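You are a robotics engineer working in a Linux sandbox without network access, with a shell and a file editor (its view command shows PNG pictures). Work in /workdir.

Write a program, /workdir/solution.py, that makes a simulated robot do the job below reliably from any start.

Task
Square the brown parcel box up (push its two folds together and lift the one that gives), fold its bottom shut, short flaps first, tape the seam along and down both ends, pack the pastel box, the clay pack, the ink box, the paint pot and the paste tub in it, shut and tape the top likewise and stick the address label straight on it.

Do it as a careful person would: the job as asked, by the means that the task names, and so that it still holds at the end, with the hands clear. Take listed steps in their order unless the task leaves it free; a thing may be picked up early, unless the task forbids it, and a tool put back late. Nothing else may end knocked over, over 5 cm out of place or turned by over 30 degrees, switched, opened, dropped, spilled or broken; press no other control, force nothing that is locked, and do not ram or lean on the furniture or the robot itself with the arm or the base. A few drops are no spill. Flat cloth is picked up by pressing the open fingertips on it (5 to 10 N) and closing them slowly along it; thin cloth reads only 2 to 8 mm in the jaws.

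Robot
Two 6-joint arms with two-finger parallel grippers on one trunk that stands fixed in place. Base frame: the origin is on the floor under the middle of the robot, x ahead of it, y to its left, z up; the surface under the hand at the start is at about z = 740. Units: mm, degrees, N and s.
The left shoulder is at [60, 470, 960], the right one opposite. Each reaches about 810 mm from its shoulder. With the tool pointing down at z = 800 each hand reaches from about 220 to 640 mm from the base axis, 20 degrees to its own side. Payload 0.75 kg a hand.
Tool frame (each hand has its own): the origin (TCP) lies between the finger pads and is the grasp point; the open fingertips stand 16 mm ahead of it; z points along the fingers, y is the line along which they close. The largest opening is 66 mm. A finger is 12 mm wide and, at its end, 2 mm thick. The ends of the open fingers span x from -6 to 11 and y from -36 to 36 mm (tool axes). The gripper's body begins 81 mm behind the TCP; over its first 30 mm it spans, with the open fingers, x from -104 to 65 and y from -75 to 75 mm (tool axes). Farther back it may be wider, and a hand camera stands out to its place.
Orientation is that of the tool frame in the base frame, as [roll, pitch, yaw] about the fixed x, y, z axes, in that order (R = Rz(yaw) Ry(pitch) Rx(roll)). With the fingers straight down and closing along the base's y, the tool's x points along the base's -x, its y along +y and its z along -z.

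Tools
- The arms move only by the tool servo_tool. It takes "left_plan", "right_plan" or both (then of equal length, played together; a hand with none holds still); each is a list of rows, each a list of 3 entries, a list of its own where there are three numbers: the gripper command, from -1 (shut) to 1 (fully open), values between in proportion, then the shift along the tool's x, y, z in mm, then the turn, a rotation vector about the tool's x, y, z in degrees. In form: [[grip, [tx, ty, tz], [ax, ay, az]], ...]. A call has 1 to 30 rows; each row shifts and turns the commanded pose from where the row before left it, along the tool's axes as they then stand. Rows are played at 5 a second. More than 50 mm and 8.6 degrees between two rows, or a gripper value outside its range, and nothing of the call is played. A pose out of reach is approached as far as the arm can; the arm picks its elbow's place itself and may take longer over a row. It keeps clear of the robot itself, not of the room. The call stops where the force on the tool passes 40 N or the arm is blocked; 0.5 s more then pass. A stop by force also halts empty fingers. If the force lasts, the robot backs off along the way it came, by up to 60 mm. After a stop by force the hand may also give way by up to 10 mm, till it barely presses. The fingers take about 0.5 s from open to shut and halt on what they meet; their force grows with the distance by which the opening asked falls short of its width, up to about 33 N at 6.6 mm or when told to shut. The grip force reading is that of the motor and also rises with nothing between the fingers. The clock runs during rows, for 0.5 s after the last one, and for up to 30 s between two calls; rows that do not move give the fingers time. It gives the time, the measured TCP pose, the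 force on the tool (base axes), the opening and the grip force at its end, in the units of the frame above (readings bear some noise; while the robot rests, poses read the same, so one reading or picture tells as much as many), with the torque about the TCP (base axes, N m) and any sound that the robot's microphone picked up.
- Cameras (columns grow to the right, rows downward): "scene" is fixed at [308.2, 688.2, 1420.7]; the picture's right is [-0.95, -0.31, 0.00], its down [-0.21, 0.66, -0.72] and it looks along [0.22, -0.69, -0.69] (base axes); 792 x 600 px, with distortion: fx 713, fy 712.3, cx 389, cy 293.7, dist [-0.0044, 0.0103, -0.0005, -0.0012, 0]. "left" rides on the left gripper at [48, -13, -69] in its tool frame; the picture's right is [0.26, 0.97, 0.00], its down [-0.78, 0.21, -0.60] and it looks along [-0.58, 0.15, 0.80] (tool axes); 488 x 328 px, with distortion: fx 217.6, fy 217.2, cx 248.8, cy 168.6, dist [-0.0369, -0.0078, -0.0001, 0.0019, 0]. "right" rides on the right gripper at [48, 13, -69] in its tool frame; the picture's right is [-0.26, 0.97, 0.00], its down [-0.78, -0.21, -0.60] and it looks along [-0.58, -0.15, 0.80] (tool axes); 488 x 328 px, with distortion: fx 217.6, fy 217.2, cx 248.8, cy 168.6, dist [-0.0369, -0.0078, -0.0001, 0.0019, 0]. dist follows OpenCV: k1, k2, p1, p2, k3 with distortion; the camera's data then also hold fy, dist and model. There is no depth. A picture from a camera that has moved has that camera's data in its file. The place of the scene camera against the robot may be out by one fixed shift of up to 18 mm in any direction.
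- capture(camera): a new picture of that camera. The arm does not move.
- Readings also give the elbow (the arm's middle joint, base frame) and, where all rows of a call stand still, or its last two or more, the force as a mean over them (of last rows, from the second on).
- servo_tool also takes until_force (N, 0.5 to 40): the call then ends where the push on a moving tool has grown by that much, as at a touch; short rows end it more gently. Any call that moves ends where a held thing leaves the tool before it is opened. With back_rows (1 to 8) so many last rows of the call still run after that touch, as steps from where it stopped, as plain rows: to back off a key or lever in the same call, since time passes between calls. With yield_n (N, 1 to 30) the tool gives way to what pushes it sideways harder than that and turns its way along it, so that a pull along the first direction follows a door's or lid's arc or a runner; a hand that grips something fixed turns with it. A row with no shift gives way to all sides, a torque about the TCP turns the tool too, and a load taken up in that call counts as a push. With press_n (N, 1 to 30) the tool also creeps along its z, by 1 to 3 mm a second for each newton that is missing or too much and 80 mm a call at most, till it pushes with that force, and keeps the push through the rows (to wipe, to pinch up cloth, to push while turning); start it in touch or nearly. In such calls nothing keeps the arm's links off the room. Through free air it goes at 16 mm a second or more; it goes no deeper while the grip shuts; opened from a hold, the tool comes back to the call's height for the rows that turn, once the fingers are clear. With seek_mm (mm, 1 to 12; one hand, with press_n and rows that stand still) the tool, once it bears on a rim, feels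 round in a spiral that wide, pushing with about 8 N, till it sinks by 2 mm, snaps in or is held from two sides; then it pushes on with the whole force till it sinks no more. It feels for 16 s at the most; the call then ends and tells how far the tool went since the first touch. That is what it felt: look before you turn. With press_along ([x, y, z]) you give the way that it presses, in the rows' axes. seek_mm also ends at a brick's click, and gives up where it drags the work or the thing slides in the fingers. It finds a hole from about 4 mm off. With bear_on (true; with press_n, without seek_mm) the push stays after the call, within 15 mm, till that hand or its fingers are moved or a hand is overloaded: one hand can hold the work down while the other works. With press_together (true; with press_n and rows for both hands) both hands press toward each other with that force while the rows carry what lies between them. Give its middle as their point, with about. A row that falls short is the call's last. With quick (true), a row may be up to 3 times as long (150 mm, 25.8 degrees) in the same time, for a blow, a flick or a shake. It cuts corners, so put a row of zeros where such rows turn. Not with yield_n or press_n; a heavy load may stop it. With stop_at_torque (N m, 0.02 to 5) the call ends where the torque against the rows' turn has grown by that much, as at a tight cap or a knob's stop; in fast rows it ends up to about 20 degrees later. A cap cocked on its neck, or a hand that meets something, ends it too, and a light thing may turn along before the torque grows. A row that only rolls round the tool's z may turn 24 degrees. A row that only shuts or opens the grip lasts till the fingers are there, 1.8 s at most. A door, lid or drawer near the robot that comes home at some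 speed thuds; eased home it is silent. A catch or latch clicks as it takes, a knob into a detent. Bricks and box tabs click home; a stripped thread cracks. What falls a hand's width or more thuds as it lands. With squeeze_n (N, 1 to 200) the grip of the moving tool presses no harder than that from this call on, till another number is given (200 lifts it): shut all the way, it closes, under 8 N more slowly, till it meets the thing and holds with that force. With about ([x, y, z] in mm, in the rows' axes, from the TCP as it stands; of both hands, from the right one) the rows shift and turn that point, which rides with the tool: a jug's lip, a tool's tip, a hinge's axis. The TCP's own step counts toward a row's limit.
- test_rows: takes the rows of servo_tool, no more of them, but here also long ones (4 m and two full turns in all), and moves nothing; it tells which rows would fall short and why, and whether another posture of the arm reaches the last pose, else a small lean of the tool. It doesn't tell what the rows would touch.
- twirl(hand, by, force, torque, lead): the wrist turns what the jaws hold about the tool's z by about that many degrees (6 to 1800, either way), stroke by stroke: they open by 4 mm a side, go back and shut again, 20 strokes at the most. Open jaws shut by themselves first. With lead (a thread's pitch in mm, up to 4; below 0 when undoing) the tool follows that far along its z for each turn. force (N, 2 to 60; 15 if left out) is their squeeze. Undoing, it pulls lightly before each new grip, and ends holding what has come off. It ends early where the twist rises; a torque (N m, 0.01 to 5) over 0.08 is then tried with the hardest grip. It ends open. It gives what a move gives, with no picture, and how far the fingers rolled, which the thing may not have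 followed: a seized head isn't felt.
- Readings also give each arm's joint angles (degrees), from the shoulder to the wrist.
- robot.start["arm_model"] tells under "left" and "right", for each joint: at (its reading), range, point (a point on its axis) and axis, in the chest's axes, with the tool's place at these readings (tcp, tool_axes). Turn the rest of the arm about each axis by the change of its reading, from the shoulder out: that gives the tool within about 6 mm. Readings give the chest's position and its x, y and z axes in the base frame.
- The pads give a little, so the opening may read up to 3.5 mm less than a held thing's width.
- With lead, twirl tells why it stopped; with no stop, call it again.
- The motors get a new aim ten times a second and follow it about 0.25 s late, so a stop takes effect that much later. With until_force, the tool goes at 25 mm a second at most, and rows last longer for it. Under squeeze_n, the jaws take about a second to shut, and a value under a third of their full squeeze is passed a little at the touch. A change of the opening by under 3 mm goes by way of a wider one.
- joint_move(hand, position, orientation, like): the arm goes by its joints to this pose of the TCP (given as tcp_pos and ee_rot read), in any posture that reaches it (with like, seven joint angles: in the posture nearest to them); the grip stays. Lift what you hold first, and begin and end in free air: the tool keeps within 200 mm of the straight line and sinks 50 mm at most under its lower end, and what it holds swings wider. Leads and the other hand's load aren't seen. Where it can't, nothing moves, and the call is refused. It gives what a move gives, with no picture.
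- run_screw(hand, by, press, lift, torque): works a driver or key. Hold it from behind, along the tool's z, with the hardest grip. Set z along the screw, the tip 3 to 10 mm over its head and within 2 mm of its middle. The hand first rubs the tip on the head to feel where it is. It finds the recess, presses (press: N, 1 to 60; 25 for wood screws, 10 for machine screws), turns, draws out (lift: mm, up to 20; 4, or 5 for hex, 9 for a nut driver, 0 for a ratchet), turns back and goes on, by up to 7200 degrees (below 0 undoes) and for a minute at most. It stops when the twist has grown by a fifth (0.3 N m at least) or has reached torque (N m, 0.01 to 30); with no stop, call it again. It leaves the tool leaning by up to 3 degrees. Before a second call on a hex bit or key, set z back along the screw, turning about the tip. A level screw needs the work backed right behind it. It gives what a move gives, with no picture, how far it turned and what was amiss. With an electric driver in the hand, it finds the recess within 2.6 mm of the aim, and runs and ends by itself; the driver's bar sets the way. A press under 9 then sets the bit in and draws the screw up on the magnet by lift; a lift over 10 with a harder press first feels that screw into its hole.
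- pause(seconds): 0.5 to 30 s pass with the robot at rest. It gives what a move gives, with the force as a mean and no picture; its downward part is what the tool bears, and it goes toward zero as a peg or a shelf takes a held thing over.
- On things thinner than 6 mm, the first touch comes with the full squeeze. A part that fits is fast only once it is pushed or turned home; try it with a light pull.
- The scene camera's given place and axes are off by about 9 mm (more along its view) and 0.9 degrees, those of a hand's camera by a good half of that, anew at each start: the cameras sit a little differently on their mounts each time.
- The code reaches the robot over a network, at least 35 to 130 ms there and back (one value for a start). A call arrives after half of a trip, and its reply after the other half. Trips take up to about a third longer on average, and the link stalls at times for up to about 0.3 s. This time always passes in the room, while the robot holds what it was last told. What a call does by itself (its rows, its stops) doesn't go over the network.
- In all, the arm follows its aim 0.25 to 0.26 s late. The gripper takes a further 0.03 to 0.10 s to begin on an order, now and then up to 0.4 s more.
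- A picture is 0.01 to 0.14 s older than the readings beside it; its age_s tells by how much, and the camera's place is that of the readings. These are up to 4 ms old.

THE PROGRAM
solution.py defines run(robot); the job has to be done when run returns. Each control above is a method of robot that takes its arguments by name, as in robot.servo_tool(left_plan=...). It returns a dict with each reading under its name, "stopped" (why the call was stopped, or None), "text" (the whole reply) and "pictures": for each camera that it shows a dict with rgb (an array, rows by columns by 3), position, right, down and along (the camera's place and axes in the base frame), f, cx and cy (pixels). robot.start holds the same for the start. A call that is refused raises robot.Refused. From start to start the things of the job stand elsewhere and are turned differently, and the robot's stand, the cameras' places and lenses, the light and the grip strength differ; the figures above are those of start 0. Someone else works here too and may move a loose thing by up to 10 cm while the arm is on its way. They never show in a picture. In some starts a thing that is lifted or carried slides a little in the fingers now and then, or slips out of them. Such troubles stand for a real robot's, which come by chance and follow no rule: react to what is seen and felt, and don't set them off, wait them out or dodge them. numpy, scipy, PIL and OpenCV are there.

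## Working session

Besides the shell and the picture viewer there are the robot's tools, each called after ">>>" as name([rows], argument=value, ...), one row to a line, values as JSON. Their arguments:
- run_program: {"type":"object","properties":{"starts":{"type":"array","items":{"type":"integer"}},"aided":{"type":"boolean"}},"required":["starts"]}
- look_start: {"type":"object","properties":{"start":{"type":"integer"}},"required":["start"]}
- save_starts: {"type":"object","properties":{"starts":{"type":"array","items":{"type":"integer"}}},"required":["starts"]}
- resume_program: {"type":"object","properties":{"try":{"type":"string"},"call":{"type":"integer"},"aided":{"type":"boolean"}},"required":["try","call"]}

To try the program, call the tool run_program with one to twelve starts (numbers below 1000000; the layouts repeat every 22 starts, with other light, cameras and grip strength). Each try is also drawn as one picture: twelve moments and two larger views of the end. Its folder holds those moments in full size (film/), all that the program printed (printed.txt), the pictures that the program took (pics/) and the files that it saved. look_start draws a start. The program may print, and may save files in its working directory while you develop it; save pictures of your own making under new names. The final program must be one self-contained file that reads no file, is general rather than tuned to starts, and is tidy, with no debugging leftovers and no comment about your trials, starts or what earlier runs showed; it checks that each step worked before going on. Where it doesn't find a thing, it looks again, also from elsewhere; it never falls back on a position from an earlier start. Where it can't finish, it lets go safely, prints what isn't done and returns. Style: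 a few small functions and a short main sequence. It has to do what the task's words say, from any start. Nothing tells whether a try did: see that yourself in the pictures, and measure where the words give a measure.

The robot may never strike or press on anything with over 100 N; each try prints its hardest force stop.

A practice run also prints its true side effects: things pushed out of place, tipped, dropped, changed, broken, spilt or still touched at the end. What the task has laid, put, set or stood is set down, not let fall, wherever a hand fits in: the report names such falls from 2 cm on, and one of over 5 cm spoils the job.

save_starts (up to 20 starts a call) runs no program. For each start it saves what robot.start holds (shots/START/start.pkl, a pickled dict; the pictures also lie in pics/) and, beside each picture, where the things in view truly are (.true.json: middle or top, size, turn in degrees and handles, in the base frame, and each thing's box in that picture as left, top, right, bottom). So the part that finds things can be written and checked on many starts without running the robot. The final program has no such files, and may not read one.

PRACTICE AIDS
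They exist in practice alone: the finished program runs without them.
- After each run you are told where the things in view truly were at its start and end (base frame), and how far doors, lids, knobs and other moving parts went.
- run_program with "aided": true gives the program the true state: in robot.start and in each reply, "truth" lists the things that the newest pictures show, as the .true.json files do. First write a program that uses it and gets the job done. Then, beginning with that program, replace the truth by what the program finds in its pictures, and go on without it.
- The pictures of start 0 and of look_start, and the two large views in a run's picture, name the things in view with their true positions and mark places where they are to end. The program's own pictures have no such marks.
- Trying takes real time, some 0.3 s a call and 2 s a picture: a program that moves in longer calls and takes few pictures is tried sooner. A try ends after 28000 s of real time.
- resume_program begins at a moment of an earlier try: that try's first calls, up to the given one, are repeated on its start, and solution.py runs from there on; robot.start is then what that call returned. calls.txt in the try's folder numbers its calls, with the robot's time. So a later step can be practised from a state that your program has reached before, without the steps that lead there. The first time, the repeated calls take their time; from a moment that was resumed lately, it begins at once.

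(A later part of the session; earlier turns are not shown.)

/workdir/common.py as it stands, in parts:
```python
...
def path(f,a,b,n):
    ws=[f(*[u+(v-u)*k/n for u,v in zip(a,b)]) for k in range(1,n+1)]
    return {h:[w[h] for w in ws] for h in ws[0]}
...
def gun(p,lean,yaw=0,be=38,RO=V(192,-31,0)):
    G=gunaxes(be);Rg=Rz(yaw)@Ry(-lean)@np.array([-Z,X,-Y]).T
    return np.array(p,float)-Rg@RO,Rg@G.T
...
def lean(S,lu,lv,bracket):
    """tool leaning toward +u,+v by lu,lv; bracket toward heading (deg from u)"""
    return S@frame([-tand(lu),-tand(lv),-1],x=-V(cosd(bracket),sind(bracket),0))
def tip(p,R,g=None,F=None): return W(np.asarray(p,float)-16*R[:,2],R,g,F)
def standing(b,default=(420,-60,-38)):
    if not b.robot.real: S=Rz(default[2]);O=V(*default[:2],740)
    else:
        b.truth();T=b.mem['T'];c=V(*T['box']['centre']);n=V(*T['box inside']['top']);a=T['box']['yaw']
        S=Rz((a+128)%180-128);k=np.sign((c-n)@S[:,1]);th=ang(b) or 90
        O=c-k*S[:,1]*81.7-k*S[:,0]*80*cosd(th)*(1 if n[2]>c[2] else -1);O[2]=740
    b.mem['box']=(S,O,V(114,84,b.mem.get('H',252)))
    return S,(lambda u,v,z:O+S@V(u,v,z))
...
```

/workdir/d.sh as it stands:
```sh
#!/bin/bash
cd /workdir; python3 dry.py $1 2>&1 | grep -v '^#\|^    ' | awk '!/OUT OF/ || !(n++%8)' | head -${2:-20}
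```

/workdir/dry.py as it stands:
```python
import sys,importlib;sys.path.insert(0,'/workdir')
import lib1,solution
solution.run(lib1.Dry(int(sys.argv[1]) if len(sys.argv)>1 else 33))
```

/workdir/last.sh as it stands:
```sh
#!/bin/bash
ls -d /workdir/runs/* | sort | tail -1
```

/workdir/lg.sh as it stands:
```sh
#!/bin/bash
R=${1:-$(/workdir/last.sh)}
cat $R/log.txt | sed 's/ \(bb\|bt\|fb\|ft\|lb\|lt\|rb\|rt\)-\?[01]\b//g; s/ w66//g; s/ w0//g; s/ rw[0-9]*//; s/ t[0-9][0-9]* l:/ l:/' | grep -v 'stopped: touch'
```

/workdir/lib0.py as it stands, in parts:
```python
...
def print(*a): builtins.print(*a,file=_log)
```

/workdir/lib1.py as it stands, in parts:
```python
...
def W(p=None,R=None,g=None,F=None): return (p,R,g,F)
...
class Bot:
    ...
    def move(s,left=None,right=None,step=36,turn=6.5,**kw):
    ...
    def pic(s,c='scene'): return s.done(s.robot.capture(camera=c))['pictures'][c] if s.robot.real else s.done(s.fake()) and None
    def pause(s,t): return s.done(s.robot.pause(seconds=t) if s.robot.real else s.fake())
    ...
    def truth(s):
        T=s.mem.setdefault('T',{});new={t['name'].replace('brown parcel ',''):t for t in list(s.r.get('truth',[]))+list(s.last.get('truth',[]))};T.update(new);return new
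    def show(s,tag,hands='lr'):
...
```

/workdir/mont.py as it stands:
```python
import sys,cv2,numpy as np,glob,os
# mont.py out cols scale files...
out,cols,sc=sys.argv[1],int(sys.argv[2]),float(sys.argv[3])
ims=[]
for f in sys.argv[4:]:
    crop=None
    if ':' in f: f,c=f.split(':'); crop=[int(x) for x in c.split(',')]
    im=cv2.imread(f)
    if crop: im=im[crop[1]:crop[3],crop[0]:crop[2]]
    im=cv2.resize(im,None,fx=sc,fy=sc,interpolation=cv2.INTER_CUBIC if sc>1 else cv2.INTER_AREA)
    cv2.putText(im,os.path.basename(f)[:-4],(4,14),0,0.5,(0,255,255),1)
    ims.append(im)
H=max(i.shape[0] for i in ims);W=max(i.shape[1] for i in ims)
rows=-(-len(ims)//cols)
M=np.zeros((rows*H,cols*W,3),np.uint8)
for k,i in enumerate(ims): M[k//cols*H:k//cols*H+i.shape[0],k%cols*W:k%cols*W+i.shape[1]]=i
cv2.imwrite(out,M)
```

View /workdir/v/a.png

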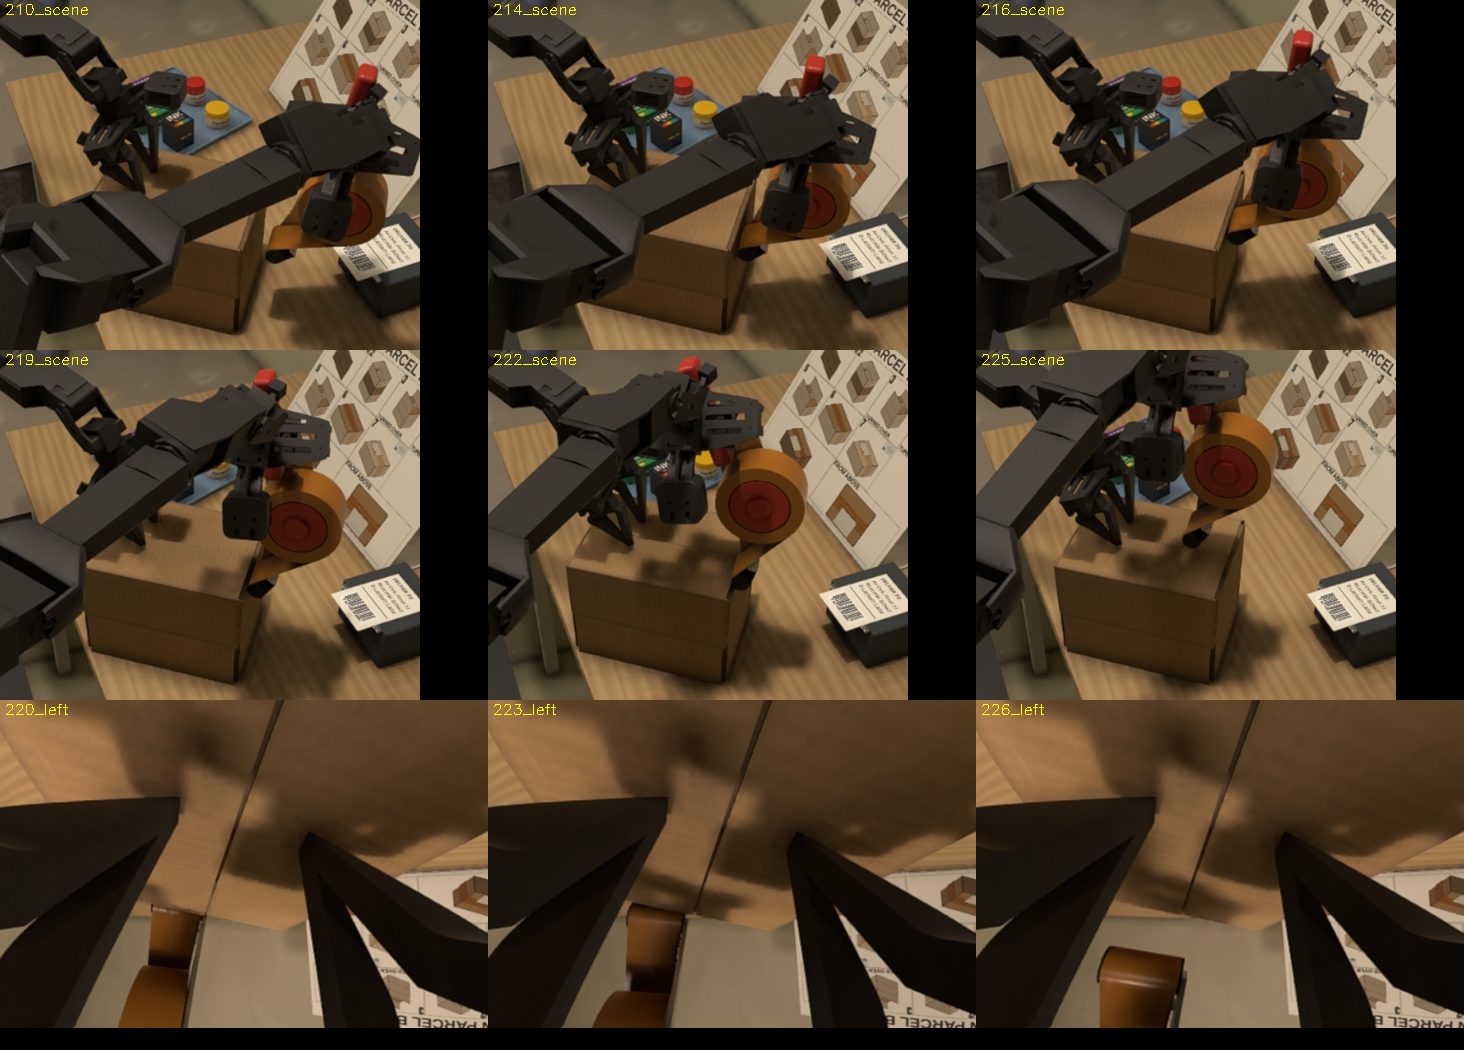

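```bash
cd /workdir; for r in 029 030 031; do echo $r $(ls runs/${r}_start33/pics/*.png | xargs -n1 basename | tr '\n' ' '); done; cat runs/029_start33/solution.py | tail -22; python3 mont.py v/a.png 3 0.9 $(ls runs/029_start33/pics/*_left.png | head -9)
```

```text
029 027_left.png 036_left.png 037_scene.png 039_left.png 041_left.png 044_left.png 046_left.png 047_scene.png 049_left.png 050_scene.png
030 039_scene.png 044_left.png 046_left.png 048_left.png 051_left.png
031 040_scene.png 045_left.png 047_left.png 049_left.png 052_left.png 057_left.png 059_left.png 062_left.png 064_left.png 065_scene.png
import sys,time; sys.path.insert(0,'/workdir')
from lib1 import *
be=38
G=np.array([[-cosd(be),0,sind(be)],[0,1,0],[-sind(be),0,-cosd(be)]]).T   # gun axes in tool
RO=G@V(192,-31,0)
def gun(p,lean,yaw=0):
    Rg=Rz(yaw)@Ry(-lean)@np.array([-Z,X,-Y]).T
    R=Rg@G.T
    return np.array(p,float)-R@RO,R
def run(robot):
    b=Bot(robot,('028_start33',21))
    RL=frame([0.25,-.5,-1],x=[-1,1,0]);RL=Rz(-60)@Ry(-35)@DOWN
    b.move(left=([400,200,900],RL))
    b.move(left=([440,55,790],RL,1),right=gun([540,-110,820],30));b.settle('right');b.show('over');print(b.truth().get('red tape gun'),b.aim('right'))
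    b.move(left=([440,55,755],RL),step=6);b.show('hold');b.pic('left');b.pic()
    b.move(right=gun([540,-110,755],30),step=6);b.show('down');b.pic('left');print(b.truth().get('red tape gun'))
    for x in (500,450,400):
        b.move(right=gun([x,-110,755],30),step=8);b.show(f'{x}');b.pic('left');print(b.truth().get('red tape gun'))
    b.pic()
    b.move(right=gun([370,-110,800],30),step=8);b.show('up');b.pic('left');b.pic()
```

View /workdir/v/a.png

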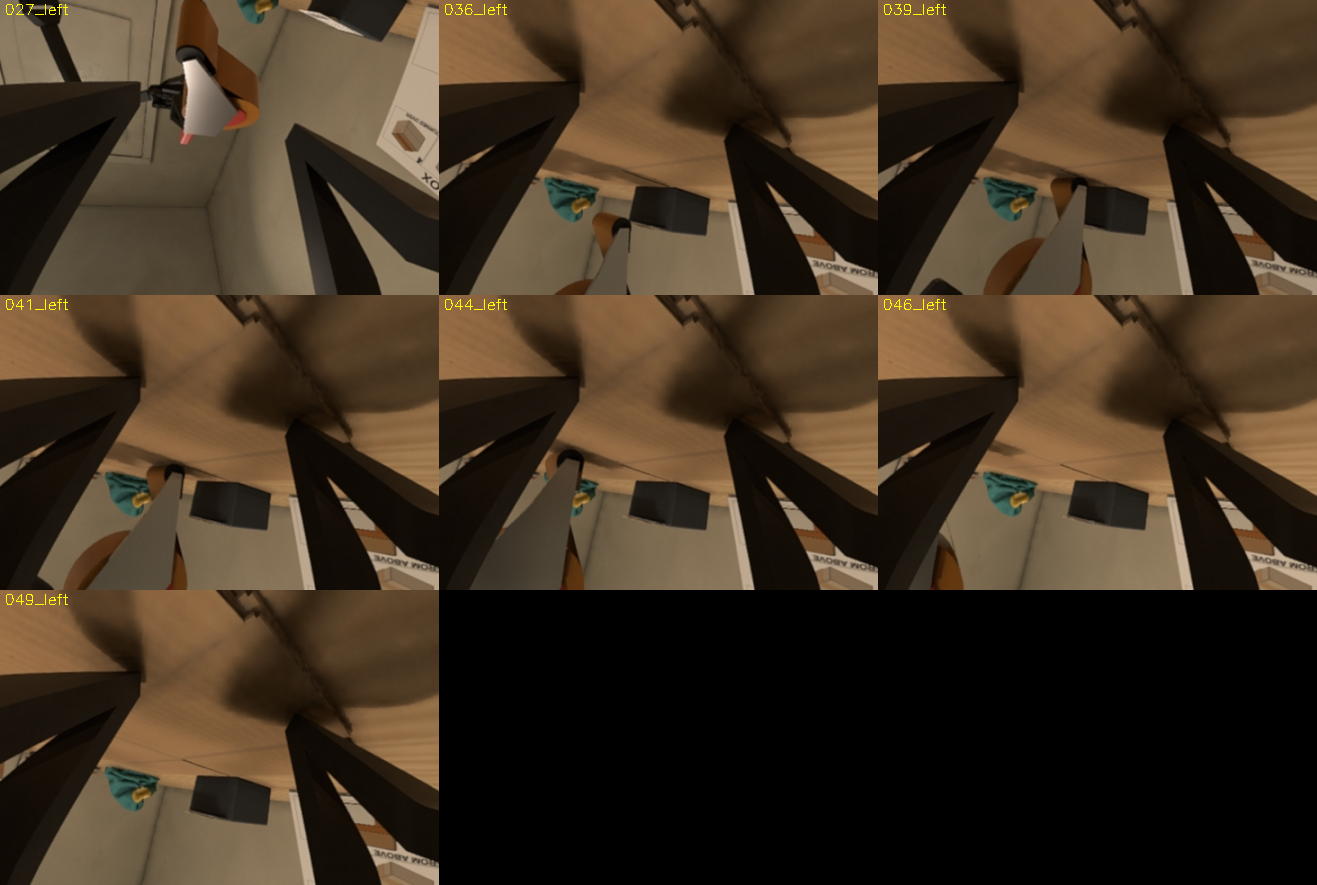

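```bash
cd /workdir; python3 mont.py v/a.png 3 4 runs/028_start33/pics/004_right.png:200,228,300,328 runs/028_start33/pics/007_right.png:215,228,315,328 runs/028_start33/pics/026_left.png:180,0,280,100 runs/031_start33/pics/045_left.png:150,130,250,230 runs/050_start33/pics/225_scene.png:380,260,480,360 runs/050_start33/pics/210_scene.png:450,320,550,420
```

```text
(no output)
```

View /workdir/v/a.png

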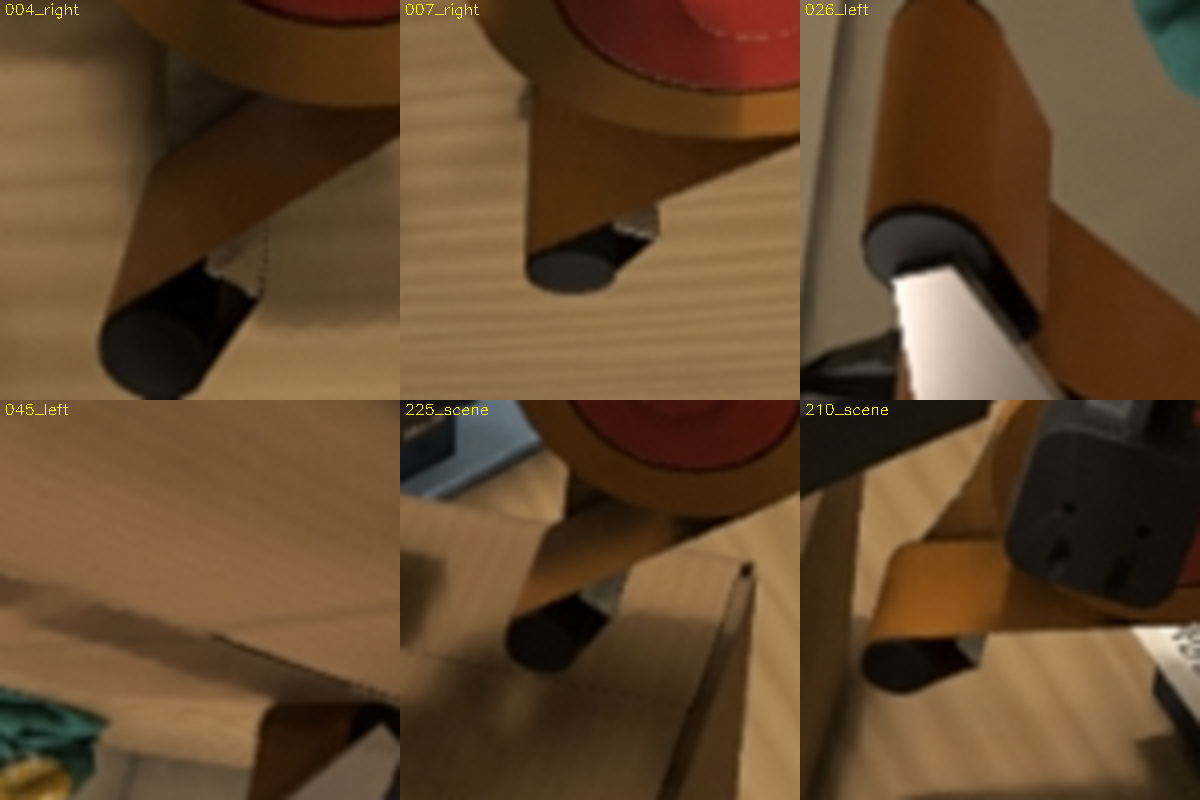

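```bash
cd /workdir; cat > solution.py <<'E'
import sys,time; sys.path.insert(0,'/workdir')
from common import *
def run(robot):
    b=Bot(robot,('050_start33',180));b.mem['H']=176
    S,P=standing(b,(415,-58,-38));u_=S[:,0];v_=S[:,1];psi=math.degrees(math.atan2(u_[1],u_[0]))
    def tg(tag):
        b.show(tag);t=b.truth().get('red tape gun');print('   ',t and (t['centre'],t['yaw'],t['tilt']),[k for k in b.truth() if 'tape' in k and 'gun' not in k],[l for l in b.r['text'].split('\n') if 'sound' in l or 'hear' in l])
    g=lambda u,z,l,F=None:W(*gun(P(u,18,z+8),l,psi),None,F)
    b.move(right=g(85,215,0));b.move(right=g(85,184,0,-12*Z),step=5);b.pause(2);b.pic('left');tg('press')
    RL=lean(S,-45,0,0)
    b.move(left=[W(P(-60,0,230),F=0*Z),tip(P(-100,0,210),RL,.8)]);b.move(left=tip(P(-95,0,168),RL,F=-10*Z),step=10)
    for l in (0,-30,25,45):
        b.move(right=g(85,215,l,0*Z));b.move(right=g(85,184,l,-12*Z),step=5);b.pause(2)
        b.move(right=g(45,184,l),step=4);tg(f'roll {l}');b.move(right=g(45,220,l,0*Z),step=8);b.pic('left');tg('up')
    b.pic()
E
./d.sh 33
```

```text
  WARN #199 {'right J6': (-5, 9)}
  WARN #200 {'right J6': (-9, 7)}
  WARN #202 {'right J6': (-17, 10)}
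  WARN #203 {'right J6': (-17, 0)}
  WARN #205 {'right J6': (-28, 4)}
  WARN #206 {'right J6': (-35, 7), 'arms': (-6, 7)}
  WARN #208 {'arms': (-10, 5), 'right J6': (-37, 10)}
  WARN #209 {'arms': (-8, 0), 'right J6': (-37, 0)}
```

```bash
cd /workdir; sed -i 's/for l in (0,-30,25,45)/for l in (0,-30,12)/' solution.py; ./d.sh 33
```

```text
(no output)
```

>>> resume_program(try="050_start33", call=180, aided=true)

```text
start 33: the program ran to its end; ended at 358 s after 25 calls; force stops 0; side effects: pc carton back bottom is still touched; pc carton right bottom is still touched; pc gun is still touched; picture: runs/051_start33/film.png
truly, at the start (base frame, mm): brown parcel box middle [465.0, -25.0, 742.0], turned -90.0 degrees; pastel box middle [524.0, 411.0, 757.0], turned 19.0 degrees; brown parcel box inside top [425.0, -25.0, 823.0], turned -90.0 degrees; clay pack middle [508.0, 320.0, 760.0], turned 19.0 degrees; ink box middle [529.0, 243.0, 773.0], turned 19.0 degrees; paint pot middle [607.0, 355.0, 769.0], turned 109.0 degrees; paste tub middle [619.0, 274.0, 764.0], turned 109.0 degrees; address label middle [679.0, -180.0, 815.0], turned -90.0 degrees; goods tray middle [550.0, 335.0, 745.0], turned 19.0 degrees; brown parcel box front bottom flap middle [379.0, -25.0, 742.0], turned to 0.0 degrees (shut 90.0, open 0.0); brown parcel box left bottom flap middle [383.0, 5.0, 748.0], turned to 0.0 degrees (shut 90.0, open 0.0); brown parcel box back bottom flap middle [379.0, -185.0, 751.0], turned to 0.0 degrees (shut 90.0, open 0.0); brown parcel box right bottom flap middle [383.0, -215.0, 745.0], turned to -0.0 degrees (shut 90.0, open 0.0); brown parcel box left wall middle [465.0, 5.0, 748.0], turned to 2.0 degrees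 (shut 90.0, open 0.0); brown parcel box back wall middle [465.0, -185.0, 751.0], turned to 178.0 degrees (shut 90.0, open 0.0); brown parcel box right wall middle [465.0, -215.0, 745.0], turned to 2.0 degrees (shut 90.0, open 0.0)
truly, at the end (base frame, mm): brown parcel box middle [465.0, 0.0, 866.0], turned 142.0 degrees; pastel box middle [524.0, 411.0, 757.0], turned 19.0 degrees; brown parcel box inside top [414.0, -65.0, 906.0], turned 142.0 degrees; clay pack middle [508.0, 320.0, 760.0], turned 19.0 degrees; ink box middle [529.0, 243.0, 773.0], turned 19.0 degrees; paint pot middle [607.0, 355.0, 769.0], turned 109.0 degrees; address label middle [679.0, -180.0, 815.0], turned -90.0 degrees; brown parcel box right bottom flap middle [357.0, -21.0, 908.0], turned to 90.0 degrees (shut 90.0, open 0.0); brown parcel box right wall middle [325.0, 5.0, 866.0], turned to 89.4 degrees (shut 90.0, open 0.0); red tape gun middle [467.0, -97.0, 1108.0], turned -60.0 degrees; brown parcel box front bottom flap middle [439.0, -32.0, 912.0], turned to 90.3 degrees (shut 90.0, open 0.0); brown parcel box back bottom flap middle [388.0, -96.0, 912.0], turned to 90.3 degrees (shut 90.0, open 0.0); brown parcel box right top flap middle [326.0, 5.0, 784.0], turned to 0.1 degrees (shut 90.0, open 0.0); brown parcel box back wall middle [362.0, -128.0, 866.0], turned to 90.6 degrees (shut 90.0, open 0.0); brown parcel box left bottom flap middle [470.0, -108.0, 908.0], turned to 90.0 degrees (shut 90.0, open 0.0); brown parcel box back top flap middle [364.0, -126.0, 780.0], turned to 4.2 degrees (shut 90.0, open 0.0)
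truly, parts that move: brown parcel box front bottom flap turns from 90 (shut) to 0 (open) degrees: 0 at the start, 0 to 90.3 on the way, 90.3 at the end; brown parcel box left bottom flap turns from 90 (shut) to 0 (open) degrees: 0 at the start, 0 to 90 on the way, 90 at the end; brown parcel box back bottom flap turns from 90 (shut) to 0 (open) degrees: 0 at the start, 0 to 90.3 on the way, 90.3 at the end; brown parcel box right bottom flap turns from 90 (shut) to 0 (open) degrees: -0 at the start, -0 to 90.1 on the way, 90 at the end; brown parcel box left wall turns from 90 (shut) to 0 (open) degrees: 2 at the start, 2 to 89.9 on the way, 89.7 at the end; brown parcel box back wall turns from 90 (shut) to 0 (open) degrees: 178 at the start, 90.1 to 178 on the way, 90.6 at the end; brown parcel box right wall turns from 90 (shut) to 0 (open) degrees: 2 at the start, 2 to 89.9 on the way, 89.4 at the end; brown parcel box back top flap turns from 90 (shut) to 0 (open) degrees: 0.6 at the start, 0.6 to 4.5 on the way, 4.2 at the end
```

```bash
cd /workdir; ./lg.sh | sed 's/ lb.*//'; python3 mont.py v/a.png 3 1  $(ls $(./last.sh)/pics/*_left.png | tail -4) $(ls $(./last.sh)/pics/*_scene.png | tail -1 | sed 's/$/:200,130,620,480/')
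```

```text
#184 press l:[382 -29 931] e[2 -1 9] F[-1 1 13] w49 r:[512 -125 1128] e[-5 -11 4] F[4 0 13] w22 | box[465 7 866] y142 t90 bb90 fb90
    ([521.0, -144.0, 1068.0], -96.0, 88) [] []
#190 roll 0 l:[324 8 928] e[-6 -1 9] F[-9 8 20] w59 r:[484 -104 1126] e[-2 -15 2] F[4 1 14] w22 | box[463 1 866] y142 t90 bb90 bt4 fb90
    ([492.0, -125.0, 1068.0], -113.0, 87) [] ['heard: rip']
#192 up l:[324 7 928] e[-6 -1 9] F[-7 6 20] w59 r:[483 -94 1160] e[-2 -4 0] F[-5 -3 -8] w22 | box[464 0 866] y142 t90 bb90 bt4 fb90
    ([492.0, -113.0, 1100.0], -123.0, 88) [] []
#196 roll -30 l:[324 7 928] e[-6 -1 8] F[-7 6 21] w60 r:[558 -162 1056] e[0 -16 -26] F[7 2 3] w23 | box[464 0 866] y142 t90 bb90 fb90
    ([528.0, -166.0, 1005.0], 162.0, 74) [] []
#198 up l:[324 7 928] e[-6 -1 9] F[-7 7 21] w60 r:[557 -149 1110] e[-1 -3 -9] F[1 1 -6] w22 | box[464 0 866] y142 t90 bb90 fb90
    ([538.0, -150.0, 1051.0], 151.0, 86) [] []
  WARN #202 {'right J6': (0, 10)}
#202 roll 12 l:[325 7 928] e[-5 -1 8] F[-6 5 20] w59 r:[452 -79 1127] e[-1 -14 1] F[3 2 12] w22 | box[464 0 866] y142 t90 bb90 fb90
    ([470.0, -110.0, 1075.0], -61.0, 84) [] []
  WARN #203 {'right J6': (0, 0)}
#204 up l:[325 7 928] e[-5 -1 8] F[-6 6 20] w59 r:[450 -68 1162] e[-3 -3 0] F[-4 -4 -7] w22 | box[465 0 866] y142 t90 bb90 fb90
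    ([467.0, -97.0, 1108.0], -60.0, 86) [] []
```

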